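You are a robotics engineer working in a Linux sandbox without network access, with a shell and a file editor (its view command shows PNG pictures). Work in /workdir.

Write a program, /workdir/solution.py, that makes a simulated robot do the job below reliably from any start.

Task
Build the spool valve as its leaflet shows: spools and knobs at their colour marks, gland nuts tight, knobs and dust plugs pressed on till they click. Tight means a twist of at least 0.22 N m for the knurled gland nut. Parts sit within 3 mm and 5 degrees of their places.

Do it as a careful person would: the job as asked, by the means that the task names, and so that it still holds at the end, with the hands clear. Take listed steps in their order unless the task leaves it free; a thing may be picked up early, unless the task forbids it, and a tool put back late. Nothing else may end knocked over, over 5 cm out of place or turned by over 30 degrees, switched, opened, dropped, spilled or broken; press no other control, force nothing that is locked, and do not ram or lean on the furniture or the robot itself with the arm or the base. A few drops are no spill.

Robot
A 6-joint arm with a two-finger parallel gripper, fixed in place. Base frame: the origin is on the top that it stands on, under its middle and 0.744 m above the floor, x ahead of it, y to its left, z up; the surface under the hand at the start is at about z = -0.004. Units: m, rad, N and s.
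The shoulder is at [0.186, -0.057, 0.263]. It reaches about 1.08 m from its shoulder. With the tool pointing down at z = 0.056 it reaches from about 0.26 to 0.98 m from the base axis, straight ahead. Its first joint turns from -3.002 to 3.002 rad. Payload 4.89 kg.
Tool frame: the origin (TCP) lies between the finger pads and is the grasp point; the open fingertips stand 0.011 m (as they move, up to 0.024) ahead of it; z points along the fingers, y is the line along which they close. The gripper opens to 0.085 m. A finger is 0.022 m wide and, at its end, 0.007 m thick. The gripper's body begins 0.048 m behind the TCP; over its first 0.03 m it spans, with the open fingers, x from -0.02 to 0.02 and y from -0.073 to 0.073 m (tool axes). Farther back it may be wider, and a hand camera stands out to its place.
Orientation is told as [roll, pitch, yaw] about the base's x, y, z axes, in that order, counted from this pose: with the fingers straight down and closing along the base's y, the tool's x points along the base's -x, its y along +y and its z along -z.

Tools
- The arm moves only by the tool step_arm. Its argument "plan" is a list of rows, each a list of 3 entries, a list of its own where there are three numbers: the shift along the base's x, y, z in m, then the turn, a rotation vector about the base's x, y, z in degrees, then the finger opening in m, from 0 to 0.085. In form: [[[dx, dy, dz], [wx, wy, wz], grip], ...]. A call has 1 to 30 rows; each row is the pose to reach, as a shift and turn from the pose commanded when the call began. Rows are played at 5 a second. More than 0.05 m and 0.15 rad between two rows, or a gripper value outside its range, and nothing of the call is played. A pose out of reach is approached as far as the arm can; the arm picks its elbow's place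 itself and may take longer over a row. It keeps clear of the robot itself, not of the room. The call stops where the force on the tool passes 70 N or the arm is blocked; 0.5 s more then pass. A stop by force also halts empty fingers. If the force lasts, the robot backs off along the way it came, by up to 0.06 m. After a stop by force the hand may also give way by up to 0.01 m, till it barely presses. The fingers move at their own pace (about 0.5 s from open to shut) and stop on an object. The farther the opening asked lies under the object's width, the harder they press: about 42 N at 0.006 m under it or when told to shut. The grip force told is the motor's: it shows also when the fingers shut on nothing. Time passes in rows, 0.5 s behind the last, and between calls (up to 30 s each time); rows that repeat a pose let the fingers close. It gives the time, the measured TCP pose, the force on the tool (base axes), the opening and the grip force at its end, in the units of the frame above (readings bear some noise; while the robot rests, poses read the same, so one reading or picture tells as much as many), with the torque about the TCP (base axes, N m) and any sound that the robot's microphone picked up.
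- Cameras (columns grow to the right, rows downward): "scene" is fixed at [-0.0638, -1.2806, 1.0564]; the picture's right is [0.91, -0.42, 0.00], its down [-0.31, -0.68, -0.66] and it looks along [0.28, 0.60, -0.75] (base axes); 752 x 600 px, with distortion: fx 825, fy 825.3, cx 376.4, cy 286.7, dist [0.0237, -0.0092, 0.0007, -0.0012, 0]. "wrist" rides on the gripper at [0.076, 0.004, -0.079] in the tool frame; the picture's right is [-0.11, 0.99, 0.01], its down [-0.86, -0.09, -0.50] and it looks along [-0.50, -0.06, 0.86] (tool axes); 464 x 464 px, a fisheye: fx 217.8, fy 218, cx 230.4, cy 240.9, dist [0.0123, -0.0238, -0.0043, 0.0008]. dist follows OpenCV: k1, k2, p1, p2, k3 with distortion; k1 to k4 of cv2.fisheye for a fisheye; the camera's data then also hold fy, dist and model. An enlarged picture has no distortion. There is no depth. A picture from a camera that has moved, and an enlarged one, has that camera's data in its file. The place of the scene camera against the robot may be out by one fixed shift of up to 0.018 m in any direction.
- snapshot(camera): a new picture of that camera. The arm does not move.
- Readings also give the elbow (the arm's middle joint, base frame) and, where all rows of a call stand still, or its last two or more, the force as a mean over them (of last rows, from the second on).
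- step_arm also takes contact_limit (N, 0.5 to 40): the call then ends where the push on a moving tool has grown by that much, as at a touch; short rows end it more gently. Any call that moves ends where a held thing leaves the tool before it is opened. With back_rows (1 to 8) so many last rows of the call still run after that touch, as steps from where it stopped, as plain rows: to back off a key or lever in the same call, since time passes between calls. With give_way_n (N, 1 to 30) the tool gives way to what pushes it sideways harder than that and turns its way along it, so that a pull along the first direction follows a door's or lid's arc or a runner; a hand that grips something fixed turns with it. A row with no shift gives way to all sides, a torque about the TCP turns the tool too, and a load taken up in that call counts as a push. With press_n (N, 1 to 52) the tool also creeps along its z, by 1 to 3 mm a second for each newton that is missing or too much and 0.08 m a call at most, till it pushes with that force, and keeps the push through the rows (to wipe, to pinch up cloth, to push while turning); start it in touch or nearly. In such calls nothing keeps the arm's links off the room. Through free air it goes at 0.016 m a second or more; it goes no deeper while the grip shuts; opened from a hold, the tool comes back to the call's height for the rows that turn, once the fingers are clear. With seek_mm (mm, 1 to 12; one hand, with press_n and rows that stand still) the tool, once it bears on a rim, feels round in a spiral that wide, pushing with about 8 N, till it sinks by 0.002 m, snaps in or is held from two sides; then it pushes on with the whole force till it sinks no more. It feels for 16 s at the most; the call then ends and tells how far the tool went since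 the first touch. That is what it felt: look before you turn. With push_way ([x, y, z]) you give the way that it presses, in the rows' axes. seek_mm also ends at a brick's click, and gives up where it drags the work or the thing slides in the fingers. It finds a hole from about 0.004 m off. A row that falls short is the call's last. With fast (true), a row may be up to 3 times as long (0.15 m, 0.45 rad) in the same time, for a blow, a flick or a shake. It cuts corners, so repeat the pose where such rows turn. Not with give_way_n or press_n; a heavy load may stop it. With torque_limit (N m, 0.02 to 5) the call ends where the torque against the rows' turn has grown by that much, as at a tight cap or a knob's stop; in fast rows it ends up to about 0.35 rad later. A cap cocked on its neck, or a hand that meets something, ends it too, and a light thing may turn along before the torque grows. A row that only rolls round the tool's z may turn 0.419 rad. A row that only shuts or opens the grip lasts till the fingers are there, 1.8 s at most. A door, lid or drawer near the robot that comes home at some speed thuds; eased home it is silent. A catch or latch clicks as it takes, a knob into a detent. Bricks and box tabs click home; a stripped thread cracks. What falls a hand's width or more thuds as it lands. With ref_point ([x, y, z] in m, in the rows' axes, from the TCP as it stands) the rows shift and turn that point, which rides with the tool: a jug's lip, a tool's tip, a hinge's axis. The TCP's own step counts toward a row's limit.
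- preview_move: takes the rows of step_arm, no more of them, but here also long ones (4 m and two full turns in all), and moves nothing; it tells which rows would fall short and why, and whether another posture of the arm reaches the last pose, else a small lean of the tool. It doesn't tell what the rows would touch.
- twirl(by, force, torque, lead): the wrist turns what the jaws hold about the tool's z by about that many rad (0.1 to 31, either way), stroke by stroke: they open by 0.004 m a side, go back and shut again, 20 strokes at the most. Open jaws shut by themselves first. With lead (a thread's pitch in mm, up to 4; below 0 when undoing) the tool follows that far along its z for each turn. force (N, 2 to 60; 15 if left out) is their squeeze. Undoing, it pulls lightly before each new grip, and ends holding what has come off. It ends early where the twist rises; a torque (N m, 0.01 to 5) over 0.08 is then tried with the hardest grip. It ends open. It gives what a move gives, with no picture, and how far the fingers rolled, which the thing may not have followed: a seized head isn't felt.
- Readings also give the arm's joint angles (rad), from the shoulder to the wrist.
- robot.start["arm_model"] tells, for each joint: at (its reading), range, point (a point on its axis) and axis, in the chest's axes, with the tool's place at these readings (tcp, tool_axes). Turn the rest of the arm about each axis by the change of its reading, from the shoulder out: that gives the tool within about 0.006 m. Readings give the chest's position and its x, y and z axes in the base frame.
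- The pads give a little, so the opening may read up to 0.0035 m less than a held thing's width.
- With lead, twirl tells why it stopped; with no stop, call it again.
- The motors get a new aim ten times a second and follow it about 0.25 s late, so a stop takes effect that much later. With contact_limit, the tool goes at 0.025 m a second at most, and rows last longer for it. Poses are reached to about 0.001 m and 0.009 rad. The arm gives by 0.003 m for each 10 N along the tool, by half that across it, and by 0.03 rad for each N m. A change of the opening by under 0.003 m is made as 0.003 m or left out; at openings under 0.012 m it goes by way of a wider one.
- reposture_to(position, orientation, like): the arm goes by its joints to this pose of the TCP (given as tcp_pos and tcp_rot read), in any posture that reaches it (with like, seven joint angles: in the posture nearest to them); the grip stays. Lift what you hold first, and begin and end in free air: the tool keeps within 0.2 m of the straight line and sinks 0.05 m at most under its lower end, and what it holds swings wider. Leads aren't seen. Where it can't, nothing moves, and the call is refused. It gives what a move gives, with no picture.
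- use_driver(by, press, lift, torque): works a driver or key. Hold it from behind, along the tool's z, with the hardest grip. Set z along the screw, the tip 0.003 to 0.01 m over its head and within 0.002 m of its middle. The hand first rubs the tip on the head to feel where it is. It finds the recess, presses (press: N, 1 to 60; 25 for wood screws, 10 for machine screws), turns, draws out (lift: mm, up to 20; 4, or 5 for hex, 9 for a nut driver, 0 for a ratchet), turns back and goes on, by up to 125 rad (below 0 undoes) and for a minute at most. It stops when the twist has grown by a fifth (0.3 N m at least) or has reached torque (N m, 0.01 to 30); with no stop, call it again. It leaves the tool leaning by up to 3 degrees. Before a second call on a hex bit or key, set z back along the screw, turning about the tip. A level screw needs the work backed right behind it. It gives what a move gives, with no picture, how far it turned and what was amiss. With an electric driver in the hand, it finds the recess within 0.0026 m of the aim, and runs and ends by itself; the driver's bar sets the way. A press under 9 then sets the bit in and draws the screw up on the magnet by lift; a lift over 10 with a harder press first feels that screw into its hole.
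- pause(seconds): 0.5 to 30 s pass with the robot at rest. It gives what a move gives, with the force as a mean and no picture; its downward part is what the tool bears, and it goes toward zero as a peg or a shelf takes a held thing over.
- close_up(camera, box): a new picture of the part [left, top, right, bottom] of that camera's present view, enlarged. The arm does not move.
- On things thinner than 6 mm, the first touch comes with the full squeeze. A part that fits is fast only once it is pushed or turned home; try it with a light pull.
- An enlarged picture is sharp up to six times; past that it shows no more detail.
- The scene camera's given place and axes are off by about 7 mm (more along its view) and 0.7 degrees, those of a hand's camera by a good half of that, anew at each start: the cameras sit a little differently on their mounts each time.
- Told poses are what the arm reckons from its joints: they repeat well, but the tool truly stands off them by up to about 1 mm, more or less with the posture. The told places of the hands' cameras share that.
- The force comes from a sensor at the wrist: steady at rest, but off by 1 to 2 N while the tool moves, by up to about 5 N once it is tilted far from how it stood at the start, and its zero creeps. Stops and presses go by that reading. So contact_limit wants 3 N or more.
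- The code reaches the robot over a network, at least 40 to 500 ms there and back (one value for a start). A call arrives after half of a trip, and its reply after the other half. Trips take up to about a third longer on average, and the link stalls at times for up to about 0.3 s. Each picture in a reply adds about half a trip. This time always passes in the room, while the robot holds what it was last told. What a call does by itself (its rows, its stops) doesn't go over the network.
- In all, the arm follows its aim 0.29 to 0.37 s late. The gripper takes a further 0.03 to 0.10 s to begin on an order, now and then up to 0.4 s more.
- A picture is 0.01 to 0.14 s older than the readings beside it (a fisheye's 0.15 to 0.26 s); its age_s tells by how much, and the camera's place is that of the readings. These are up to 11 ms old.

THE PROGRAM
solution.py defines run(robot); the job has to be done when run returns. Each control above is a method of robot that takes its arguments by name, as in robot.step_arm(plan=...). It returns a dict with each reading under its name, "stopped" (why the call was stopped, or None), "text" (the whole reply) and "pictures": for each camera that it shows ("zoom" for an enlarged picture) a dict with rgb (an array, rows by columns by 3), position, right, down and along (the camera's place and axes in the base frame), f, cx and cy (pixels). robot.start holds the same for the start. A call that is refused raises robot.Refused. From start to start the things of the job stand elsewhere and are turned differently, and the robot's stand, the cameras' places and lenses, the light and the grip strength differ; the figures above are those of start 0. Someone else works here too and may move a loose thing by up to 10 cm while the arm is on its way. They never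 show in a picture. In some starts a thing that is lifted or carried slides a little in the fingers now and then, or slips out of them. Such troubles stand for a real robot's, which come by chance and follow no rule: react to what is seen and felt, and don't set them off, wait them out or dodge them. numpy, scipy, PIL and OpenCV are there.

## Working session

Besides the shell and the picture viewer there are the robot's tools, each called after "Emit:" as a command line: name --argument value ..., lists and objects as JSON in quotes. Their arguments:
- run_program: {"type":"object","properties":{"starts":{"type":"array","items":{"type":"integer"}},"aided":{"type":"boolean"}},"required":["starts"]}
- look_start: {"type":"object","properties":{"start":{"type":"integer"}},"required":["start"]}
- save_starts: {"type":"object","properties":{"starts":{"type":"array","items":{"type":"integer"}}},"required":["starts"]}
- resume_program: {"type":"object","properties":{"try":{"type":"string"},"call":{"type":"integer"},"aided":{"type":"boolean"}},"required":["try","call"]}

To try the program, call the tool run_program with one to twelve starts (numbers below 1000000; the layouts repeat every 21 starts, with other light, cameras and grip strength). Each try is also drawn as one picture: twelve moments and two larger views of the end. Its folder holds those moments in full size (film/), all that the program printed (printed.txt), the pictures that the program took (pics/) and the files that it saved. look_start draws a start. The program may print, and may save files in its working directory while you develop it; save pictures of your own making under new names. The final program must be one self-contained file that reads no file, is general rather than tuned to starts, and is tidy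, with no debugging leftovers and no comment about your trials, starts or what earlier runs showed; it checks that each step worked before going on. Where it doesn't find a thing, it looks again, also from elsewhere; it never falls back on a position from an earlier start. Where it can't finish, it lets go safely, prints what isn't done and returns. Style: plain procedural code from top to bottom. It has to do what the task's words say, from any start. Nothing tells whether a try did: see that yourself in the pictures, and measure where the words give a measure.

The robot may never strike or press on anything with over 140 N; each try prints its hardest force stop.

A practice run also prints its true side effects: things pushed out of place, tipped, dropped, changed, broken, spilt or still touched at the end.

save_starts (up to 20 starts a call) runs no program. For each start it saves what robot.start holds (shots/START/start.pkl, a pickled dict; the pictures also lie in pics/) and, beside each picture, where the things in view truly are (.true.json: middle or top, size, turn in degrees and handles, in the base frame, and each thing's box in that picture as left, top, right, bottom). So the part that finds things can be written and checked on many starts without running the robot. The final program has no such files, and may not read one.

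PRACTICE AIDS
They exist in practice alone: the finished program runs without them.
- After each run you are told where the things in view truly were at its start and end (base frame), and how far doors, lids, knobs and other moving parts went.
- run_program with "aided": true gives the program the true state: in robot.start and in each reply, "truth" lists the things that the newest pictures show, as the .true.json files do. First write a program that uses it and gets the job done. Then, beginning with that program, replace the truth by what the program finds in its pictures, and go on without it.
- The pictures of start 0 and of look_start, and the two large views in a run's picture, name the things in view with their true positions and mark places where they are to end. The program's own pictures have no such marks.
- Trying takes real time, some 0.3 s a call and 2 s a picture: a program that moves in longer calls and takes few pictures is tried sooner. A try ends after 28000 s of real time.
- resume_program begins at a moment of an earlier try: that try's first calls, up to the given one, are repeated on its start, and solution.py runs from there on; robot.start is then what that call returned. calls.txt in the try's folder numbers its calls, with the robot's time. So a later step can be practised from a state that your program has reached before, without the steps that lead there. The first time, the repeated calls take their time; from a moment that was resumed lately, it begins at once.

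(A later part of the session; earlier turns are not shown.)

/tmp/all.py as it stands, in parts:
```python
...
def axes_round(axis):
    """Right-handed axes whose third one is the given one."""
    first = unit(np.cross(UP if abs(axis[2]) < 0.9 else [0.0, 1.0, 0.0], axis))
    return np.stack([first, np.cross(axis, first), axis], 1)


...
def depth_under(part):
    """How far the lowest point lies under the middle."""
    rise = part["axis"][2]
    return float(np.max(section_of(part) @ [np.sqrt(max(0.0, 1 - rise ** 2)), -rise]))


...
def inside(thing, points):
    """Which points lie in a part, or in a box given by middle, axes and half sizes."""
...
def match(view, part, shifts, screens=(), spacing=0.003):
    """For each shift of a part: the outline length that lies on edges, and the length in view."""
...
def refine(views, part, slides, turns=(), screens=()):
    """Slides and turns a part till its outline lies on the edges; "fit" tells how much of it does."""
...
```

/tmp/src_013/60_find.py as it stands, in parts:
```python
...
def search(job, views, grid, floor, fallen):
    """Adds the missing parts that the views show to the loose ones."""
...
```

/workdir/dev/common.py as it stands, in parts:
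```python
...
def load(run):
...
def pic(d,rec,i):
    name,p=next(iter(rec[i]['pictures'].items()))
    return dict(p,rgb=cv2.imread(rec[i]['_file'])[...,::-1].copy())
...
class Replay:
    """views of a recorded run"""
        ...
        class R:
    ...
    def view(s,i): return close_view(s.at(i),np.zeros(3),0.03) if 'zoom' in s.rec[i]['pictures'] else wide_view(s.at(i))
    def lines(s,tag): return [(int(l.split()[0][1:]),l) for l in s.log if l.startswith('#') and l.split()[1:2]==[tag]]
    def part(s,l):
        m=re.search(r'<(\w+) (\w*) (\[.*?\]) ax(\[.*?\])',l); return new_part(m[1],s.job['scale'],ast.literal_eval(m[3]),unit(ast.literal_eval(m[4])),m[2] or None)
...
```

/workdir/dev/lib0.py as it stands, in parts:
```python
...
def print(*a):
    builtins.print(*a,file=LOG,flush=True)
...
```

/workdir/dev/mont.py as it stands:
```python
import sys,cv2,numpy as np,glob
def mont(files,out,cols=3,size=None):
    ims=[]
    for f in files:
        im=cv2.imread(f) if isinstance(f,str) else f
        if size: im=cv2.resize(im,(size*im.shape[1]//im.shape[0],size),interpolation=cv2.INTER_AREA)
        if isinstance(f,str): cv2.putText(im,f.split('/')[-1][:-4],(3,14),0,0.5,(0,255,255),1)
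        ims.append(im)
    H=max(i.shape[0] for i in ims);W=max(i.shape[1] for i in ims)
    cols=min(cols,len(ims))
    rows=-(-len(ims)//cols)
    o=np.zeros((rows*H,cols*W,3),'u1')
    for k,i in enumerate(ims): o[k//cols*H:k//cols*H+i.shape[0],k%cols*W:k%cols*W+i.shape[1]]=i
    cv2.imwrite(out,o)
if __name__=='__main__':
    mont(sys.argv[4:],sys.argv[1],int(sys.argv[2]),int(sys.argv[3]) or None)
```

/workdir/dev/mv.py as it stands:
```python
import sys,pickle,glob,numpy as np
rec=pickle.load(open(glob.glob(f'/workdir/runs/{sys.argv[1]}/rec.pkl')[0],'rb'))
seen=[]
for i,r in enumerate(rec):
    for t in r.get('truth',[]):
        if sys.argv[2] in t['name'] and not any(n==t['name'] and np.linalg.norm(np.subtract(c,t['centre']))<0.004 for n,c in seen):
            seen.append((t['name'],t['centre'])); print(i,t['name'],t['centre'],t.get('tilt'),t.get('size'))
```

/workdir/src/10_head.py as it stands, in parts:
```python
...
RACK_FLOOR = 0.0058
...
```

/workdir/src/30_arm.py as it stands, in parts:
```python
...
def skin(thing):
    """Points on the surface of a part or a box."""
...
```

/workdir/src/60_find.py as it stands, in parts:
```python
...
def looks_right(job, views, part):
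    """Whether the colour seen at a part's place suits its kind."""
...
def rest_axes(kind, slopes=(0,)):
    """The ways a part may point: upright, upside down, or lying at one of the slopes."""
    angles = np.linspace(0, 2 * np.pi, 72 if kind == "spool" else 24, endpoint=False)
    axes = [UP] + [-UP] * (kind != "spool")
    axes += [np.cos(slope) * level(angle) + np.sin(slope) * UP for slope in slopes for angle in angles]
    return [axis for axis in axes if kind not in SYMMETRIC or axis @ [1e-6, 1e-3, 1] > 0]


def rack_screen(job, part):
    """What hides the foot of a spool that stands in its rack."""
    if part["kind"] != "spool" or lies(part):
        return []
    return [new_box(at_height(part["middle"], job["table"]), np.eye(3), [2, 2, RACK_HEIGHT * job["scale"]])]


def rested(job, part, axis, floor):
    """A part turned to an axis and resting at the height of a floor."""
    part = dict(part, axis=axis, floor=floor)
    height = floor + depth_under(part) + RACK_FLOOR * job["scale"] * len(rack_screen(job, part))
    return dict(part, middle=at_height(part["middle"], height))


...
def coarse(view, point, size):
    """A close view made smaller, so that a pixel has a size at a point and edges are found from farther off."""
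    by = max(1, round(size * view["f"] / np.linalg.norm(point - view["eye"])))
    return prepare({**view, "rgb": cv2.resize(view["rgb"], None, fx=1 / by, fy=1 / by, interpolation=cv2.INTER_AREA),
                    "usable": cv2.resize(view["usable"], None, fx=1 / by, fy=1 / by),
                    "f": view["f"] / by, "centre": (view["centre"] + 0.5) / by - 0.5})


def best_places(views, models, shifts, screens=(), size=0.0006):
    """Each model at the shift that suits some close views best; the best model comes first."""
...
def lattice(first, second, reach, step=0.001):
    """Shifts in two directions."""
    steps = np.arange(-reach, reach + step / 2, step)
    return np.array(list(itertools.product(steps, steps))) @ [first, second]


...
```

```bash
cd /workdir && ls; ls runs | tail -30; cat dev/sum.py dev/ev.py dev/insp.py dev/t31.py dev/t28.py dev/common.py | cut -c1-220
```

```text
__pycache__
build.sh
dev
pics
runs
shots
solution.py
src
start0
v
009_start8
009_start9
010_start28
010_start29
010_start5
010_start6
011_start0
011_start1
011_start3
011_start6
012_start3
013_start0
013_start1
013_start2
013_start4
013_start5
013_start6
013_start7
013_start8
013_start9
014_start21
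014_start22
014_start28
014_start29
015_start21
015_start28
016_start21
016_start22
016_start28
016_start29
import sys,re,glob
for f in sorted(glob.glob(f'/workdir/runs/{sys.argv[1]}*/log.txt')):
    out=[]
    for l in open(f):
        m=re.match(r'#(\d+) (\w+) ?(.*)',l)
        if not m: continue
        if m[2]=='STEP': w=m[3].split(); out.append('%s/%s@%s:'%(w[1],w[-1][0],m[1])); continue
        if not out: out.append('pre:')
        c={'TAKE':'t' if l.rstrip().endswith('None') else 'T','DROP':'D','INSPECT':'i','FOUND':'','TRUTH':'L','SET':'S','REPLAN':'R','INSERT':'n','HELP':'H','FAILED':'!!','Traceback':'XX'}.get(m[2],'')
        if m[2]=='TROUBLE': c='W' if 'no way' in l else 'k' if 'take' in l else 'A' if 'aside' in l else '' if out[-1].endswith('D') else 'd'
        if m[2]=='SEATED': c='' if l.rstrip().endswith('True') and float(m[3].split('] ')[1].split()[0])>0.55 else 'u'
        out[-1]+=c
    print(f.split('/')[-2],' '.join(o for o in out if not o.endswith(':tn') and o!='pre:'))
import sys,re,glob
f=glob.glob(f'/workdir/runs/{sys.argv[1]}/log.txt')[0]
R=[tuple(map(int,a.split('-'))) for a in sys.argv[2:]] or [(0,99999)]
for l in open(f):
    m=re.match(r'#(\d+) (\w+)',l)
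    if not m or not any(r[0]<=int(m[1])<=r[-1] for r in R): continue
    l=l.rstrip().replace(', ',',')
    l=re.sub(r'(\d\.\d{3})\d+',r'\1',l); l=l.replace('ax[0.0,0.0,1.0]','up').replace('-0.','-.').replace('[0.','[.').replace(',0.',',.').replace('=0.','=.')
    if m[2]=='INSPECT': l=l[:l.rindex(' [')]
    if m[2] in('FOUND','SEAT','HELD','CAL'): continue
    print(l[:210])
exec(open('/workdir/dev/common.py').read())
def insp_views(R,i):
    idx=[j for j in range(i,i-14,-1) if R.rec[j]['pictures'] and 'zoom' in R.rec[j]['pictures']][:4][::-1]
    return [R.view(j) for j in idx]
if __name__=='__main__':
    ims=[]
    for a in sys.argv[1:]:
        run,i=a.split(':'); R=Replay(run); i=int(i)
        l=[l for j,l in R.lines('INSPECT') if j==i][0]; p=R.part(l[l.index('->'):])
        ims+=[overlay(v,[p],spacing=0.002) for v in insp_views(R,i)]
    mont(ims,'/workdir/v/a.png',4,380)
__name__='x'
exec(open('/workdir/dev/insp.py').read())
ims=[]
for a in sys.argv[1:]:
    run,i=a.split(':'); R=Replay(run); i=int(i); job=R.job
    l=[l for j,l in R.lines('INSPECT') if j==i][0]; lead=R.part(l); floor=job['table']
    views=insp_views(R,i); screens=job['boxes'][:1]
    t=time.time()
    models=[rested(job,lead,axis,floor) for axis in rest_axes(lead["kind"], (-0.6, -0.3, 0, 0.3, 0.6))]
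    models=best_places(views,models,lattice(*np.eye(3)[:2],0.018,0.0015),screens,5)
    fits=[refine(views,m,np.eye(3),axes_round(m['axis']).T[:2],screens) for m in models[:8]]
    for m,f in zip(models,fits): dbg(m,f,[refine([v],f,np.eye(3)[:2],(),screens)['fit'] for v in views])
    print(time.time()-t)
    ims+=[overlay(v,[fits[0]],screens,k=2,spacing=0.0015,crop=int(2*v['f']*(lead['length']+0.025)/np.linalg.norm(v['eye']-lead['middle']))) for v in views]
mont(ims,'/workdir/v/a.png',4,380)
exec(open('/workdir/dev/common.py').read())
_TRUTH=[]
def inspect(job,lead): dbg('  lead',lead); return lead if lead['score']>0.55 and not lies(lead) else None
_d=dbg; dbg=lambda *a: _d(*a) if a[0]!='FOUND' else None
for arg in sys.argv[1:]:
    run,a=arg.split(':'); a=int(a)
    R=Replay(run); job=dict(R.job); fitted=[p for p in job['fitted'] if p['kind']=='neck']+[part_at(job,job['seats'][0])]
    job.update(failed=[],doubted=[],backdrop=[],leaflet=np.zeros((0,3)),places=[],rack=[],unreached=[],fitted=list(job['necks']))
    W=[i for i,r in enumerate(R.rec) if i and 'wrist' in r['pictures']]
    idx=W[:20]
    wide_views=lambda job,poses:[compared(job,dict(R.view(i),tool=None)) for i in idx]
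    t=time.time(); survey(job); print(run,len(job['loose']),missing(job),time.time()-t,len(job['leaflet']),len(job['rack']))
    if a:
        idx=[i for i in W if i>a][:20]; job['fitted']=fitted
        t=time.time(); survey(job); print(run,len(job['loose']),missing(job),time.time()-t)
import glob,sys,pickle,json,time
sys.path.insert(0,'/workdir/dev')
for f in sorted(glob.glob('/workdir/src/*.py')): exec(compile(open(f).read(),f,'exec'))
from mont import mont
np.set_printoptions(precision=4,suppress=True,linewidth=170)
def overlay(view,parts,screens=(),k=1,spacing=0.001,crop=None):
    im=cv2.resize(view['rgb'][...,::-1],None,fx=k,fy=k,interpolation=cv2.INTER_CUBIC).copy()
    for p in parts:
        _,px,_,w=drawn(view,p,spacing,screens)
        for q,ww in zip(px,w):
            x,y=np.round((q+0.5)*k-0.5).astype(int)
            if 0<=x<im.shape[1] and 0<=y<im.shape[0]: im[y,x]=(255,0,255) if ww>0.5 else (255,255,0)
    if crop:
        c=((project(view,parts[0]['middle'])+0.5)*k).astype(int)
        im=cv2.getRectSubPix(im,(crop+1,crop+1),(float(c[0]),float(c[1])))
    return im
def load(run):
    d=glob.glob(f'/workdir/runs/{run}')[0]
    rec=pickle.load(open(d+'/rec.pkl','rb'))
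    files=sorted(glob.glob(d+'/pics/*.png'),key=lambda f:int(f.split('/')[-1].split('_')[0]))
    files=[f for f in files if not f.split('/')[-1].startswith('000_')]
    rec[0].setdefault('_file',d+'/pics/000_scene.png')
    todo=[r for r in rec[1:] if r['pictures'] and '_file' not in r]
    for r,f in zip(todo,files[-len(todo):]): r['_file']=f
    return d,rec
def pic(d,rec,i):
    name,p=next(iter(rec[i]['pictures'].items()))
    return dict(p,rgb=cv2.imread(rec[i]['_file'])[...,::-1].copy())
def old_survey(k,run='009'):
    pics,job=pickle.load(open('/workdir/runs/%s_start%s/survey.pkl'%(run,k),'rb'))
    return [prepare(straighten(job,dict(p,gap=0.0),level(0))) for p in pics],job
_w=open('/workdir/dev/wrap.py').read(); exec(_w[_w.index('def _fmt'):_w.index('def dbg')])
def dbg(*a): print(*map(_fmt,a))
import re,ast
class Replay:
    """views of a recorded run"""
    def __init__(s,run):
        s.d,s.rec=load(run); s.job=pickle.load(open(s.d+'/job.pkl','rb')); s.log=open(s.d+'/log.txt').read().splitlines()
    def now(s,i):
        while 'tcp_pos' not in s.rec[i]: i-=1
        return s.rec[i]
    def at(s,i):
        class R:
            def close_up(_,**k): return {'pictures':{'zoom':pic(s.d,s.rec,i)}}
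            def snapshot(_,**k): return {'pictures':{'wrist':pic(s.d,s.rec,i)}}
        return dict(s.job,robot=R(),now=s.now(i))
    def view(s,i): return close_view(s.at(i),np.zeros(3),0.03) if 'zoom' in s.rec[i]['pictures'] else wide_view(s.at(i))
    def lines(s,tag): return [(int(l.split()[0][1:]),l) for l in s.log if l.startswith('#') and l.split()[1:2]==[tag]]
    def part(s,l):
        m=re.search(r'<(\w+) (\w*) (\[.*?\]) ax(\[.*?\])',l); return new_part(m[1],s.job['scale'],ast.literal_eval(m[3]),unit(ast.literal_eval(m[4])),m[2] or None)
    def holds(s):
        H=s.lines('HELD')
        for i,l in s.lines('HOLD'):
            p=s.part([x for j,x in H if j<i][-1]); p['middle'][1]=0; p['axis']=unit(p['axis']*[1,0,1]); yield i,p
```

```bash
cd /workdir && timeout 60 python dev/sum.py 016 | cut -c1-2500
```

```text
016_start21 pre:i sleeve/r@86:tDiiLtn sleeve/g@160:TDiiiiLTSWiiiiTSWiiiiWiiiiiiTSTASiLtn spool/g@626:tDiLtn bush/g@701:tDLtn seal/r@740:tDuuiLtn seal/g@808:tDuuiLtn nut/r@860:tDLtn nut/y@902:tDLtn knob/r@962:tDiLTASiLtn knob/y@1050:tDuuLWtLWWi!! knob/g@1256:tnH plug/T@1294:TSTkiLTkiLTkiLTkiLTkiLTkiLTkiLTkiLTkiLTkiLTkiLTkiLTkiLTkiLTkLWWW
016_start22 sleeve/r@79:tDLtn sleeve/g@130:tDiiiLTSTStn spool/r@221:tdLtn bush/y@299:tDLtn seal/r@352:tDiLtn seal/g@414:tDLtn nut/r@456:tDiiiiiLtn nut/g@568:WiiiiiiWitiiiiLWiiiiii!! knob/r@896:tDuuiLWiWitn knob/g@1075: plug/P@1075:tDiLtiLTAAAAAAdLTSTLWWitLWi!! plug/T@1387:WWWi!!
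016_start28 pre:i sleeve/r@89:tDuuiiiLtn sleeve/y@164:tD sleeve/g@177:WiiTStn spool/r@264:tDuuiLtn spool/y@315:tDuuiLtn spool/g@367:tDLWiWiW
016_start29 pre:ii sleeve/r@96:tDiiLtn sleeve/y@158:tDuuiiiiiiLtn sleeve/g@261:WiiiiWiiiiWiiii!! spool/y@538:tD spool/g@551: bush/g@577: seal/r@577:tDLtn seal/y@615:tRtDLtn seal/g@655: nut/y@673:tDiiiiiLTStn nut/g@778: knob/r@778:tiLWiiiiiWiiiiWiiiii!! knob/y@1092:tDiiiiiLtiiiiiLTStn knob/g@1265: plug/P@1265:tRtn plug/T@1282:tDiiLtiiiLWiiWiiiiWiiii!!
```

```bash
cd /workdir && timeout 60 python dev/ev.py 016_start22 456-900 | cut -c1-210 | head -70; timeout 60 python dev/mv.py 016_start22 nut | cut -c1-200 | tail -20
```

```text
#456 SEATED seal at green [.2,-.0,-.18] 0.910 0.670 [19.535,.736] True
#456 STEP 12 nut at red
#456 TAKE nut at red <nut  [.167,-.865,.008] up score=1.15> 9.66 [.0,.0] 0.055 [.0,.0,.018] None
#458 LOCATE <nut  [.168,-.865,.008] up fit=.955 score=.764> moved [1.736,.582,.0] [205.716,.395]
#463 DROP nut 9 0
#463 TROUBLE None 0 [heard: thud]
#489 INSPECT <knob green [.271,-.683,.011] up score=.751> -> <knob green [.271,-.683,.011] ax[.01,-.002,1.0] fit=.971 score=.544> True 4
#498 INSPECT <nut  [.171,-.864,.017] ax[-1.0,.0,.0] score=.585> -> <nut  [.180,-.870,.019] ax[.934,.029,.356] fit=.300 score=.247> False 4
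#508 INSPECT <nut  [.169,-.832,.017] ax[-1.0,.0,.0] score=.489> -> <nut  [.178,-.828,.019] ax[.931,.033,.364] fit=.288 score=.250> True 4
#518 INSPECT <nut  [.171,-.892,.017] ax[-1.0,.0,.0] score=.380> -> <nut  [.180,-.878,.019] ax[.932,.03,.36] fit=.298 score=.255> True 4
#528 INSPECT <nut  [.367,-.401,.045] ax[-.259,-.966,.0] score=.254> -> <nut  [.351,-.396,.045] ax[.29,.957,.028] fit=.204 score=.178> True 4
#528 TRUTH [] missing [[nut,None]]
#528 TAKE nut at red <nut  [.182,-.674,.008] up score=1.152> 9.66 [.0,.0] 0.055 [.0,.0,.018] None
#531 LOCATE <nut  [.183,-.673,.008] up fit=.966 score=.762> moved [1.134,.398,.0] [206.711,.348]
#536 HOLD nut [-.1,.22,-.0] [-.14,.22,.05] [-.15,.22,.06] lean [.1,.1] fit 0.873 0.870 0.871
#538 INSERT nut at red foot over inside/home -3.547 5.864 off [-.56,-.23] [-.8,.8,.7]
#548 SEATED nut at red [-.4,-.0,.35] 0.898 0.654 [206.611,.446] True
#548 STEP 13 nut at yellow
#548 TAKE nut at yellow <nut  [.278,-.898,.008] up score=1.236> 8.508 [40.0,10.0] 0.055 [-.000,.0,.018] None
#550 LOCATE <nut  [.278,-.898,.008] up fit=.946 score=.786> moved [-.112,-.006,.0] [207.046,.351]
#556 HOLD nut [.06,.22,.0] [.01,.22,.11] [-.0,.22,.12] lean [.5,.5] fit 0.908 0.918 0.918
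#558 INSERT nut at yellow foot over inside/home -3.731 5.681 off [-.28,.03] [-.1,3.1,.1]
#568 SEATED nut at yellow [-.07,.0,.13] 0.925 0.677 [205.896,.418] True
#568 STEP 14 nut at green
#568 TROUBLE no way []
#616 INSPECT <plug  [.220,-.373,.007] ax[-.0,-.0,-1.0] score=.672> -> <plug  [.222,-.373,.007] ax[-.44,.784,.438] fit=.858 score=.554> True 4
#626 INSPECT <nut  [.171,-.865,.017] ax[-1.0,.0,.0] score=.562> -> <nut  [.179,-.866,.020] ax[.931,.03,.365] fit=.290 score=.258> False 4
#636 INSPECT <nut  [.164,-.673,.017] ax[-1.0,.0,.0] score=.480> -> <nut  [.173,-.658,.019] ax[.935,.027,.353] fit=.269 score=.247> True 4
#645 INSPECT <nut  [.165,-.699,.017] ax[-1.0,.0,.0] score=.381> -> <nut  [.174,-.699,.020] ax[.931,.029,.364] fit=.289 score=.257> True 4
#655 INSPECT <nut  [.368,-.570,.077] ax[-1.0,.0,.0] score=.291> -> <nut  [.374,-.575,.078] ax[-.927,-.033,.373] fit=.224 score=.135> False 4
#664 INSPECT <nut  [.403,-.324,.045] ax[-.966,.259,.0] score=.281> -> <nut  [.392,-.326,.046] ax[-.918,.304,-.257] fit=.232 score=.210> True 4
#664 TROUBLE no way []
#723 INSPECT <plug  [.220,-.373,.007] ax[-.0,-.0,-1.0] score=.687> -> <plug  [.222,-.373,.007] ax[-.445,.792,.417] fit=.924 score=.611> True 4
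#723 TAKE nut at green <nut  [.368,-.858,.008] up score=1.015> 7.95 [120.0,10.0] 0.055 [-.000,.0,.018] None
#726 LOCATE <nut  [.366,-.858,.008] ax[.0,.0,-1.0] fit=.846 score=.645> moved [-2.123,.461,.0] [201.911,.753]
#752 INSPECT <nut  [.169,-.865,.017] ax[-1.0,.0,.0] score=.491> -> <nut  [.179,-.874,.019] ax[.93,.03,.366] fit=.315 score=.245> True 4
#761 INSPECT <nut  [.169,-.887,.017] ax[-1.0,.0,.0] score=.417> -> <nut  [.180,-.881,.019] ax[.93,.031,.366] fit=.339 score=.245> False 4
#769 INSPECT <nut  [.572,-.734,.017] ax[.259,-.966,.0] score=.304> -> <nut  [.591,-.733,.017] ax[.965,.263,-.004] fit=.315 score=.190> True 3
#778 INSPECT <nut  [.166,-.727,.017] ax[-1.0,.0,.0] score=.276> -> <nut  [.175,-.731,.019] ax[.935,.03,.353] fit=.289 score=.246> True 4
#778 TRUTH [] missing [[nut,None]]
#778 TROUBLE no way []
#846 INSPECT <nut  [.464,-.495,.017] ax[-1.0,.0,.0] score=.711> -> <nut  [.482,-.478,.018] ax[.994,.023,.107] fit=.180 score=.262> True 4
#855 INSPECT <plug  [.220,-.373,.007] ax[-.0,-.0,-1.0] score=.668> -> <plug  [.222,-.373,.007] ax[-.448,.789,.419] fit=.920 score=.613> True 4
#865 INSPECT <nut  [.333,.004,.008] up score=.643> -> <nut  [.337,.000,.010] ax[-.004,-.007,1.0] fit=.370 score=.401> True 4
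#874 INSPECT <nut  [.278,-.677,.008] up score=.634> -> <nut  [.285,-.663,.019] ax[-.938,-.02,-.347] fit=.509 score=.286> True 4
#884 INSPECT <nut  [.471,-.697,.017] ax[-1.0,.0,.0] score=.505> -> <nut  [.479,-.695,.019] ax[-.933,-.031,.358] fit=.147 score=.118> False 4
#895 INSPECT <nut  [-.145,-.205,.017] ax[-.0,-1.0,.0] score=.480> -> <nut  [-.152,-.191,.019] ax[.457,.889,-.025] fit=.203 score=.131> False 4
#895 FAILED the nut at green was not found
#896 STEP 15 knob at red
#896 TAKE knob at red <knob red [.153,-.762,.011] up score=1.182> 9.381 [40.0,.0] 0.041 [.0,.0,.016] None
#899 LOCATE <knob red [.155,-.760,.011] up fit=.953 score=.703> moved [1.836,1.391,.0] [6.595,.657]
0 knurled gland nut [0.169, -0.865, 0.008] 0 [0.039, 0.039, 0.02]
0 knurled gland nut [0.184, -0.674, 0.008] 0 [0.039, 0.039, 0.02]
```

```bash
cd /workdir && timeout 60 python dev/mv.py 016_start22 plug | cut -c1-200 | tail -20; timeout 60 python dev/ev.py 016_start22 896-1600 | cut -c1-190 | grep -v HOLD | head -70
```

```text
#896 STEP 15 knob at red
#896 TAKE knob at red <knob red [.153,-.762,.011] up score=1.182> 9.381 [40.0,.0] 0.041 [.0,.0,.016] None
#899 LOCATE <knob red [.155,-.760,.011] up fit=.953 score=.703> moved [1.836,1.391,.0] [6.595,.657]
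#904 DROP knob 11 0
#904 TROUBLE None 0 [heard: thud]
#908 SEATED knob at red [.11,-.0,9.83] 0.173 0.070 [187.835,.613] False
#910 SEATED knob at red [-.26,.0,-2.68] 0.113 0.039 [188.442,.591] False
#934 INSPECT <knob green [.271,-.682,.011] up score=.777> -> <knob green [.271,-.683,.011] ax[.005,-.002,1.0] fit=.982 score=.537> True 4
#934 TRUTH [] missing [[knob,red]]
#934 TROUBLE no way []
#982 INSPECT <plug  [.220,-.373,.007] ax[-.0,-.0,-1.0] score=.712> -> <plug  [.222,-.373,.007] ax[-.447,.791,.418] fit=.897 score=.615> True 4
#982 TROUBLE no way []
#1041 INSPECT <plug  [.220,-.373,.007] ax[-.0,-.0,-1.0] score=.683> -> <plug  [.222,-.373,.007] ax[-.443,.788,.427] fit=.923 score=.565> True 4
#1041 TAKE knob at red <knob red [-.022,-.705,.011] up score=1.183> 9.66 [.0,.0] 0.041 [.0,.0,.016] None
#1044 LOCATE <knob red [-.023,-.704,.011] up fit=.989 score=.707> moved [-.889,1.330,.0] [7.023,.667]
#1052 INSERT knob at red foot over inside/home -6.992 0.517 off [.35,.17] [-1.8,2.1,.6]
#1057 SEATED knob at red [.13,-.0,-.85] 0.867 0.645 [3.821,.659] True
#1057 STEP 16 knob at yellow
#1057 TAKE knob at yellow <knob yellow [.400,-.897,.011] up score=1.187> 7.077 [120.0,20.0] 0.041 [-.000,.0,.016] None
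#1061 LOCATE <knob yellow [.400,-.897,.011] up fit=.933 score=.717> moved [.292,.445,.0] [46.754,.724]
#1070 INSERT knob at yellow foot over inside/home -6.99 0.519 off [.59,-.04] [-1.2,2.1,0]
#1075 SEATED knob at yellow [.1,.0,-.94] 0.880 0.653 [48.114,.715] True
#1075 STEP 17 knob at green
#1075 STEP 18 plug in port P
#1075 TAKE plug in port P <plug  [.391,-.756,.007] up score=1.214> 9.451 [-30.0,.0] 0.034 [.0,.0,.023] None
#1077 LOCATE <plug  [.391,-.757,.007] up fit=.919 score=.679> moved [.060,-1.560,.0] [212.855,.826]
#1082 DROP plug 4 0
#1082 TROUBLE None 0 [heard: thud]
#1108 INSPECT <knob green [.271,-.683,.011] up score=.796> -> <knob green [.271,-.683,.011] ax[.005,-.001,1.0] fit=.973 score=.525> True 4
#1108 TRUTH [] missing []
#1108 TAKE plug in port P <plug  [.423,-.638,.007] up score=.899> 8.114 [-170.0,.0] 0.034 [.0,.0,.023] None
#1111 LOCATE <plug  [.425,-.634,.007] ax[.0,.0,-1.0] fit=.964 score=.645> moved [1.562,3.849,.0] [214.370,.701]
#1136 INSPECT <plug  [.425,-.634,.007] ax[-.0,-.0,-1.0] score=.915> -> <plug  [.425,-.634,.007] ax[.005,.004,-1.0] fit=.922 score=.608> True 4
#1136 TRUTH [] missing []
#1136 TAKE plug in port P <plug  [.222,-.373,.007] ax[-.443,.788,.427] fit=.923 score=.565> 6.573 [-63.0,-10.0] 0.034 [-.003,.0,.021] [.349,[-.010,-.515,-.002],1.571]
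#1139 LOCATE <plug  [.222,-.373,.007] ax[-.442,.789,.427] fit=.941 score=.625> moved [.292,-.142,.0] [213.737,.885]
#1144 TROUBLE put aside <plug  [-.003,-.0,.022] ax[.819,.0,-.574] fit=.923 score=.565>
#1146 TROUBLE put aside <plug  [-.003,-.0,.022] ax[.819,.0,-.574] fit=.923 score=.565>
#1147 TROUBLE put aside <plug  [-.003,-.0,.022] ax[.819,.0,-.574] fit=.923 score=.565>
#1148 TROUBLE put aside <plug  [-.003,-.0,.022] ax[.819,.0,-.574] fit=.923 score=.565>
#1149 TROUBLE put aside <plug  [-.003,-.0,.022] ax[.819,.0,-.574] fit=.923 score=.565>
#1151 TROUBLE put aside <plug  [-.003,-.0,.022] ax[.819,.0,-.574] fit=.923 score=.565>
#1152 TROUBLE stopped in row 20: the held thing left the tool; the commanded pose is now the measured one 0 []
#1170 TRUTH [] missing [[plug,None]]
#1170 TAKE plug in port P <plug  [.425,-.634,.007] ax[-.0,-.0,-1.0] fit=.922 score=.608> -1.325 [140.0,-30.0] 0.034 [.001,.0,.021] [2.443,[-.010,-.515,-.002],0]
#1173 LOCATE <plug  [.425,-.634,.007] ax[.0,.0,-1.0] fit=.954 score=.668> moved [-.017,-.252,.0] [214.123,.743]
#1182 SET <plug  [-.010,-.515,.007] ax[-.766,.643,.0] fit=.987 score=.608>
#1184 TAKE plug in port P <plug  [-.010,-.515,.007] ax[-.766,.643,.0] fit=.987 score=.608> 4.321 [-42.0,-40.0] 0.034 [-.001,-.0,.024] [1.047,[-.010,-.515,-.002],1.571]
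#1186 LOCATE <plug  [-.008,-.522,.007] ax[-.814,.581,.0] fit=.574 score=.379> moved [1.868,-7.386,.0] [213.735,.810]
#1202 TRUTH [] missing [[plug,None],[plug,None]]
#1202 TROUBLE no way []
#1242 TROUBLE no way []
#1302 INSPECT <plug  [-.008,-.523,.007] ax[-.0,-.0,-1.0] score=.916> -> <plug  [-.008,-.522,.004] ax[-.804,.418,.423] fit=.980 score=.685> True 4
#1302 TAKE plug in port P <plug  [-.006,-.475,.007] up score=.975> 9.332 [40.0,.0] 0.034 [.0,.0,.023] None
#1304 LOCATE <plug  [-.008,-.474,.007] ax[.0,.0,-1.0] fit=.948 score=.739> moved [-2.717,.279,.0] [214.915,.689]
#1320 TRUTH [] missing [[plug,None],[plug,None]]
#1320 TROUBLE no way []
#1386 INSPECT <knob green [.272,-.684,.011] up score=.690> -> <knob green [.271,-.683,.011] ax[.006,-.002,1.0] fit=.946 score=.511> True 4
#1386 FAILED the plug in port P was not found
#1387 STEP 19 plug in port T
#1387 TROUBLE no way []
#1428 TROUBLE no way []
#1477 TROUBLE no way []
#1544 INSPECT <knob green [.270,-.682,.011] up score=.709> -> <knob green [.271,-.683,.011] ax[.006,-.002,1.0] fit=.978 score=.564> True 4
#1544 FAILED the plug in port T was not found
#1546 real 3685 cpu 1144
```

```bash
cd /workdir && cat > dev/sh.py <<'E'
exec(open('/workdir/dev/common.py').read())
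ims=[]
for a in sys.argv[1:]:
    run,ii=a.split(':'); R=Replay(run)
    for i in ii.split(','):
        i=int(i)
        while not R.rec[i]['pictures']: i-=1
        ims.append(pic(R.d,R.rec,i)['rgb'][...,::-1].copy())
mont(ims,'/workdir/v/a.png',min(4,len(ims)),380)
E
timeout 100 python dev/sh.py 016_start22:726,498,616,470
```

```text
(no output)
```

View /workdir/v/a.png

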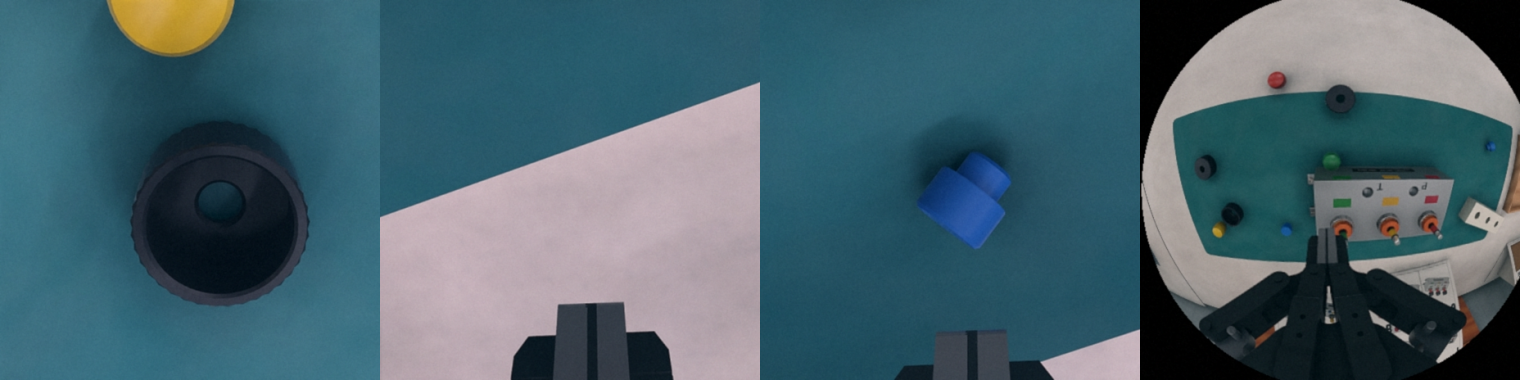

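```bash
cd /workdir && cat > dev/mv.py <<'E'
import pickle,sys,glob,numpy as np
rec=pickle.load(open(glob.glob(f'/workdir/runs/{sys.argv[1]}')[0]+'/rec.pkl','rb')); seen=[]
for i,r in enumerate(rec):
    for t in r.get('truth',[]):
        if sys.argv[2] in t['name']:
            c=np.array(t['centre'])
            if not any(np.linalg.norm(c-s)<0.004 and abs(a-t['tilt'])<8 for s,a in seen):
                seen.append((c,t['tilt']))
                if c[2]<0.05 or len(sys.argv)>3: print(i,t['name'][-14:],t['centre'],t['tilt'])
E
timeout 60 python dev/mv.py 016_start22 plug | tail -20; timeout 60 python dev/mv.py 016_start29 sleeve | tail; timeout 60 python dev/ev.py 016_start29 158-420 | cut -c1-190 | grep -v HOLD | head -30
```

```text
0 steel sleeve [0.792, -0.246, 0.017] 0
0 steel sleeve [0.474, -0.194, 0.017] 0
0 steel sleeve [0.389, -0.114, 0.017] 0
103 steel sleeve [0.541, -0.202, 0.004] 90
104 steel sleeve [0.546, -0.194, 0.004] 90
155 steel sleeve [0.632, -0.162, 0.025] 0
258 steel sleeve [0.68, -0.207, 0.025] 180
#158 SEATED sleeve at red [.03,.0,-.69] 0.848 0.615 [98.106,.032] True
#158 STEP 1 sleeve at yellow
#158 TAKE sleeve at yellow <sleeve  [.790,-.247,.016] up score=1.026> 9.451 [-30.0,.0] 0.041 [.0,.0,.033] None
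#160 LOCATE <sleeve  [.790,-.245,.016] up fit=.760 score=.568> moved [.538,1.138,.0] [181.240,.070]
#165 DROP sleeve 9 0
#165 TROUBLE None 0 []
#169 SEATED sleeve at yellow [.23,.0,3.62] 0.557 0.169 [187.779,.320] False
#171 SEATED sleeve at yellow [.14,.0,3.63] 0.515 0.266 [192.005,.264] True
#197 INSPECT <sleeve  [.546,-.191,.004] ax[-.866,.5,.0] score=.997> -> <sleeve  [.546,-.192,.003] ax[-.848,.53,-.003] fit=.467 score=.552> True 5
#208 INSPECT <sleeve  [.659,-.185,.063] ax[-.707,.707,.0] score=.718> -> <sleeve  [.659,-.187,.070] ax[.725,-.628,.284] fit=.741 score=.318> True 5
#218 INSPECT <sleeve  [.604,-.138,.004] ax[.5,.866,.0] score=.348> -> <sleeve  [.608,-.15,.002] ax[.692,.716,-.094] fit=.470 score=.210> True 4
#227 INSPECT <sleeve  [.513,-.259,.004] ax[.707,.707,.0] score=.279> -> <sleeve  [.522,-.277,.004] ax[.714,.699,-.036] fit=.218 score=.198> True 4
#237 INSPECT <sleeve  [.406,-.156,.004] ax[.707,.707,.0] score=.276> -> <sleeve  [.424,-.138,.016] ax[-.007,-.015,1.0] fit=.152 score=.227> False 4
#246 INSPECT <sleeve  [.389,-.143,.004] ax[.5,.866,.0] score=.271> -> <sleeve  [.407,-.144,.003] ax[.867,.497,.027] fit=.126 score=.133> True 4
#246 TRUTH [[steel sleeve,[.66,-.187,.07],107],[steel sleeve,[.546,-.194,.004],90]] missing [[sleeve,None]]
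#246 TAKE sleeve at yellow <sleeve  [.659,-.187,.070] ax[.725,-.628,.284] fit=.741 score=.318> 2.733 [-88.0,58.0] 0.041 [-.002,-.0,.032] None
#249 LOCATE <sleeve  [.659,-.187,.070] ax[.735,-.616,.284] fit=.900 score=.403> moved [.423,-.183,.0] [133.294,.012]
#257 INSERT sleeve at yellow foot over inside/home -20.53 32.66 off [-.19,-.23] [.6,-.5,-1.2]
#261 SEATED sleeve at yellow [-.11,.0,-.5] 0.845 0.647 [152.664,.028] True
#261 STEP 2 sleeve at green
#261 TROUBLE no way []
#311 INSPECT <sleeve  [.546,-.191,.004] ax[-.866,.5,.0] score=.869> -> <sleeve  [.546,-.192,.003] ax[-.846,.533,-.003] fit=.495 score=.556> True 5
#320 INSPECT <spool green [.553,-.017,.047] up score=.785> -> <spool green [.553,-.015,.047] ax[.003,-.001,1.0] fit=.902 score=.437> True 4
#329 INSPECT <spool red [.512,.018,.047] up score=.658> -> <spool red [.512,.018,.047] ax[-.0,.0,1.0] fit=.873 score=.406> True 4
#338 INSPECT <sleeve  [.449,-.196,.004] ax[.707,.707,.0] score=.250> -> <sleeve  [.436,-.212,.015] ax[-.672,.45,.588] fit=.107 score=.093> True 4
#338 TROUBLE no way []
#399 INSPECT <sleeve  [.545,-.192,.004] ax[-.866,.5,.0] score=.762> -> <sleeve  [.546,-.192,.003] ax[-.848,.529,-.012] fit=.465 score=.548> True 5
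#408 INSPECT <sleeve  [.579,-.034,.031] ax[.707,.707,.0] score=.716> -> <sleeve  [.572,-.021,.037] ax[-.823,.491,.284] fit=.189 score=.138> True 4
#417 INSPECT <sleeve  [.567,-.024,.031] ax[.707,.707,.0] score=.705> -> <sleeve  [.552,-.029,.043] ax[.016,.039,.999] fit=.232 score=.148> True 4
```

```bash
cd /workdir && timeout 100 python - <<'E' | cut -c1-400
import pickle,collections
for s in (21,22,28,29):
    rec=pickle.load(open(f'runs/016_start{s}/rec.pkl','rb'))
    print(s,collections.Counter(t['name'] for r in rec for t in r.get('truth',[])).most_common())
print(rec[0]['truth'][0])
E
grep -c INSPECT runs/01[456]*/log.txt
```

```text
21 [('steel sleeve', 5307), ('brass guide bush', 5307), ('seal ring', 5307), ('knurled gland nut', 3538), ('red-banded spool', 1769), ('yellow-banded spool', 1769), ('green-banded spool', 1769), ('red knob', 1769), ('yellow knob', 1769)]
22 [('steel sleeve', 1308), ('brass guide bush', 1308), ('seal ring', 1308), ('knurled gland nut', 872), ('red-banded spool', 436), ('yellow-banded spool', 436), ('green-banded spool', 436), ('red knob', 436), ('yellow knob', 436)]
28 [('steel sleeve', 1506), ('brass guide bush', 1506), ('seal ring', 1506), ('knurled gland nut', 1004), ('red-banded spool', 502), ('yellow-banded spool', 502), ('green-banded spool', 502), ('red knob', 502), ('yellow knob', 502)]
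29 [('steel sleeve', 4785), ('brass guide bush', 4785), ('seal ring', 4785), ('knurled gland nut', 3190), ('red-banded spool', 1595), ('yellow-banded spool', 1595), ('green-banded spool', 1595), ('red knob', 1595), ('yellow knob', 1595)]
{'name': 'steel sleeve', 'centre': [0.792, -0.246, 0.017], 'size': [0.024, 0.024, 0.05], 'yaw': 125.0, 'tilt': 0, 'foot_top_z': [-0.008, 0.042]}
runs/014_start21/log.txt:12
runs/014_start22/log.txt:23
runs/014_start28/log.txt:59
runs/014_start29/log.txt:74
runs/015_start21/log.txt:0
runs/015_start28/log.txt:0
runs/016_start21/log.txt:42
runs/016_start22/log.txt:34
runs/016_start28/log.txt:10
runs/016_start29/log.txt:67
```

```bash
cd /workdir && cat > dev/t32.py <<'E'
__name__='x'
exec(open('/workdir/dev/insp.py').read())
NAMES={'sleeve':'sleeve','spool':'spool','bush':'bush','seal':'seal','nut':'nut','knob':'knob','plug':'plug'}
out=[]
for run in ['014_start21','014_start22','014_start28','014_start29','016_start21','016_start22','016_start28','016_start29']:
    R=Replay(run); seen=[]
    for i,l in R.lines('INSPECT'):
        lead=R.part(l); got=R.part(l[l.index('->'):])
        m=re.search(r'fit=([\d.e-]+) score=([\d.e-]+)> (\w+)',l[l.index('->'):])
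        if any(k==lead['kind'] and np.linalg.norm(c-lead['middle'])<0.01 for k,c in seen): continue
        seen.append((lead['kind'],lead['middle']))
        j=i
        idx=[]
        while True:
            if R.rec[j]['pictures'] and 'zoom' in R.rec[j]['pictures']: idx.append(j)
            j-=1
            ln=[x for x in R.log if x.startswith('  %d '%j)]
            if not ln or 'inspect' not in ln[0] or any(x.startswith('#%d INSPECT'%j) for x in R.log): break
        T=[r['truth'] for r in R.rec[max(0,i-3):i+1] if 'truth' in r]
        near=[t for t in (T[-1] if T else []) if lead['kind'] in t['name'] and np.linalg.norm(np.array(t['centre'])-lead['middle'])<0.03]
        out.append(dict(run=run,i=i,idx=idx[::-1],lead=lead,fit=float(m[1]),score=float(m[2]),ok=m[3],truth=near[0] if near else None,has=bool(T)))
pickle.dump(out,open('/tmp/insp.pkl','wb'))
print(len(out))
for o in out:
    if o['truth'] or o['fit']>0.5: print(o['run'][2:].replace('_start',''),o['i'],len(o['idx']),o['lead']['kind'],o['fit'],o['score'],o['ok'][0],(o['truth']['tilt'],o['truth']['centre'][2]) if o['truth'] else '?' if not o['has'] else '-',end=' | ')
E
timeout 500 python dev/t32.py | cut -c1-7000
```

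```text
223
421 86 4 sleeve 0.8679 0.3942 T (0, 0.021) | 421 111 4 sleeve 0.8892 0.4245 T (90, 0.009) | 421 142 4 sleeve 0.503 0.2441 T - | 421 150 4 sleeve 0.5437 0.2703 T - | 422 107 4 sleeve 0.6838 0.6114 T (90, 0.01) | 422 115 4 plug 0.5325 0.3437 T - | 422 253 4 sleeve 0.5279 0.1618 F - | 422 320 4 sleeve 0.8746 0.6994 T (90, 0.01) | 422 634 4 sleeve 0.8875 0.6744 T (90, 0.01) | 428 87 4 spool 0.9158 0.4133 T (0, 0.046) | 428 126 4 sleeve 0.5257 0.397 T (0, 0.016) | 428 191 4 sleeve 0.6024 0.4264 T (90, 0.003) | 428 265 4 sleeve 0.4386 0.4004 T (0, 0.016) | 428 273 4 sleeve 0.681 0.2892 F - | 428 430 4 sleeve 0.887 0.5915 T (90, 0.003) | 428 552 4 spool 0.5149 0.06884 F - | 428 681 4 spool 0.4059 0.2063 F (0, 0.046) | 428 698 4 sleeve 0.7028 0.3648 T (0, 0.073) | 428 801 4 sleeve 0.5245 0.3359 T (0, 0.073) | 429 87 4 spool 0.8536 0.3201 T (0, 0.047) | 429 97 4 spool 0.8673 0.3498 T (0, 0.047) | 429 131 4 sleeve 0.5644 0.2744 T (90, 0.004) | 429 200 4 sleeve 0.7619 0.6949 T (90, 0.004) | 429 332 4 sleeve 0.7602 0.3113 F - | 429 808 4 sleeve 0.8426 0.3167 T - | 429 896 4 sleeve 0.5343 0.452 F - | 429 1052 4 spool 0.9122 0.3885 F - | 429 1173 4 plug 0.8394 0.5617 T - | 429 1182 4 spool 0.5049 0.3406 F - | 429 1192 4 spool 0.8595 0.3072 F - | 429 1211 4 plug 0.8878 0.603 T - | 429 1477 4 plug 0.8395 0.7514 T - | 621 86 4 sleeve 0.7848 0.5582 T (0, 0.021) | 621 120 4 sleeve 0.5109 0.6079 T (90, 0.009) | 621 132 5 sleeve 0.6831 0.1893 T - | 621 223 5 sleeve 0.8184 0.1743 T - | 621 314 4 sleeve 0.6152 0.201 T - | 621 484 4 plug 0.9121 0.7326 T - | 621 586 4 sleeve 0.8453 0.5249 T - | 621 659 4 spool 0.7923 0.3701 T (90, 0.004) | 621 779 5 seal 0.9643 0.5988 T (0, 0.06) | 621 845 4 seal 0.9657 0.4373 T (180, 0.06) | 621 996 4 knob 0.8465 0.7369 T (90, 0.009) | 621 1035 4 knob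 0.9438 0.8462 T (0, 0.01) | 621 1334 4 plug 0.9456 0.6053 T - | 622 163 4 sleeve 0.5497 0.5373 T (90, 0.01) | 622 172 4 knob 0.945 0.5379 T - | 622 181 4 plug 0.9103 0.6226 T - | 622 874 4 nut 0.509 0.2863 T - | 622 1136 4 plug 0.9225 0.6082 T - | 622 1302 4 plug 0.9806 0.6856 T - | 628 89 5 spool 0.8918 0.453 T (0, 0.046) | 628 128 4 sleeve 0.8957 0.2951 T (0, 0.016) | 628 225 4 sleeve 0.573 0.5236 T (90, 0.003) | 628 301 4 spool 0.7328 0.3824 T (0, 0.069) | 628 352 4 spool 0.8208 0.4998 T (90, -0.001) | 629 87 4 spool 0.9113 0.4182 T (0, 0.047) | 629 96 4 spool 0.874 0.4012 T (0, 0.047) | 629 132 5 sleeve 0.4969 0.5461 T (90, 0.004) | 629 143 5 sleeve 0.651 0.1751 T - | 629 208 5 sleeve 0.7419 0.318 T (107, 0.07) | 629 806 5 nut 0.5234 0.2705 T - | 629 1196 4 knob 0.7699 0.7584 T (90, 0.004) | 629 1379 4 nut 0.7252 0.5626 T - | 
```

```bash
cd /workdir && cat > dev/t33.py <<'E'
import os; os.environ['OMP_NUM_THREADS']=os.environ['OPENBLAS_NUM_THREADS']='1'
__name__='x'
exec(open('/workdir/dev/insp.py').read()); cv2.setNumThreads(1)
D=pickle.load(open('/tmp/insp.pkl','rb')); half=int(sys.argv[1]); R=None; out=[]
for n,o in enumerate(D):
    if n%2!=half or not (o['truth'] or o['fit']>0.33): continue
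    if R is None or not R.d.endswith(o['run']): R=Replay(o['run']); job=R.job; job.setdefault('rack',[])
    lead=o['lead']; lead['floor']=lead['middle'][2]-depth_under(lead)-RACK_FLOOR*job['scale']*len(rack_screen(job,lead))
    views=[R.view(j) for j in o['idx']]; t=time.time()
    screens=job["boxes"][:1]+(rack_screen(job,lead) or job["rack"])
    models=[rested(job,lead,axis,lead["floor"]) for axis in rest_axes(lead["kind"],(-0.9,-0.6,-0.3,0,0.3,0.6,0.9))]
    models=best_places(views,models,lattice(*np.eye(3)[:2],0.018,0.0012),screens,0.0012)
    plain=[m for m in models if not 0.1<abs(m["axis"][2])<0.9]
    rough=[coarse(v,lead['middle'],0.0012) for v in views]
    res=[]
    for m in models[:8]+plain[:6]:
        ways=(np.eye(3),axes_round(m["axis"]).T[:2],screens)
        a=refine(views,m,*ways); b=refine(views,refine(rough,m,*ways),*ways)
        for p in (a,b):
            p['s0']=m['score']; p['s12']=best_places(rough,[p],np.zeros((1,3)),screens,0.0012)[0]['score']
            p['inb']=inside(job['boxes'][0],skin(p)).mean(); p['dz']=p['middle'][2]-depth_under(p)-lead['floor']; p['ok']=looks_right(job,views,p)
            p['len']=sum(match(v,p,np.zeros((1,3)),screens,0.002)[1][0] for v in rough)/sum(match(dict(v,screens=()),p,np.zeros((1,3)),(),0.002)[1][0]+1e-6 for v in rough)
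        res.append((a,b))
    out.append(dict(o,res=res,t=time.time()-t)); pickle.dump(out,open(f'/tmp/insp_res{half}.pkl','wb'))
E
(timeout 1500 python dev/t33.py 0 > /tmp/o0 2>&1 &  timeout 1500 python dev/t33.py 1 > /tmp/o1 2>&1; wait; tail -3 /tmp/o0 /tmp/o1 | cut -c1-200)
```

```text
Still running in the background as job /tmp/bash_jobs.1000/94b1f8cbcd0b (pid 5208).
```

```bash
cd /workdir && timeout 60 python dev/lg.py 016_start22 1142-1147 | cut -c1-420; grep -l preview runs/*/printed.txt runs/*/calls.txt 2>/dev/null | head
```

```text
  1142 fetch/take/set_grip {3} t 2852.5 [0.2189,-0.3672,0.0285] [0.0,-0.171,-1.058] F [-1.8,2.97,0.19] Tz 0.02 g 0.0188 35.0
#1142 HELD <plug  [-0.0034,-0.0,0.022] ax[0.819,0.001,-0.574] fit=0.9236 score=0.565>
  1143 fetch/set_down/travel {20} t 2855.9 [0.1127,-0.4337,0.0995] [0.419,0.159,-1.778] F [-1.8,3.2,1.8] Tz -0.23 g 0.0188 35.0 ["out of reach,approached as far as the arm can: row 13 (row 13: the arm would meet the robot's body; short by 0.012 m and 0.087 rad)"]
  1144 fetch/set_down/travel {19} t 2856.9 [0.1128,-0.4337,0.0996] [0.419,0.157,-1.777] F [-1.8,3.4,2.0] Tz -0.24 g 0.0188 34.6 ["out of reach,approached as far as the arm can: row 1 (row 1: the arm would meet the robot's body; short by 0.014 m and 0.087 rad)"]
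#1144 TROUBLE put aside <plug  [-0.0034,-0.0,0.022] ax[0.819,0.0,-0.574] fit=0.9236 score=0.565>
  1145 put_aside/set_down/travel {20} t 2858.1 [0.1118,-0.4335,0.0994] [0.419,0.157,-1.787] F [-1.7,3.3,1.2] Tz -0.23 g 0.0188 34.4 ["out of reach,approached as far as the arm can: row 2 (row 2: the arm would meet the robot's body; short by 0.01 m and 0.087 rad)"]
  1146 put_aside/set_down/travel {17} t 2859.1 [0.1118,-0.4334,0.0994] [0.419,0.157,-1.785] F [-1.8,3.2,1.3] Tz -0.21 g 0.0188 34.8 ["out of reach,approached as far as the arm can: row 1 (row 1: the arm would meet the robot's body; short by 0.011 m and 0.087 rad)"]
#1146 TROUBLE put aside <plug  [-0.0034,-0.0,0.022] ax[0.819,0.0,-0.574] fit=0.9236 score=0.565>
  1147 put_aside/set_down/travel {18} t 2860.4 [0.1116,-0.4346,0.1004] [0.419,0.157,-1.785] F [-1.8,3.5,0.9] Tz -0.25 g 0.0188 34.2 ["out of reach,approached as far as the arm can: row 2 (row 2: the arm would meet the robot's body; short by 0.016 m and 0.105 rad)"]
#1147 TROUBLE put aside <plug  [-0.0034,-0.0,0.022] ax[0.819,0.0,-0.574] fit=0.9236 score=0.565>
runs/015_start21/calls.txt
runs/015_start28/calls.txt
```

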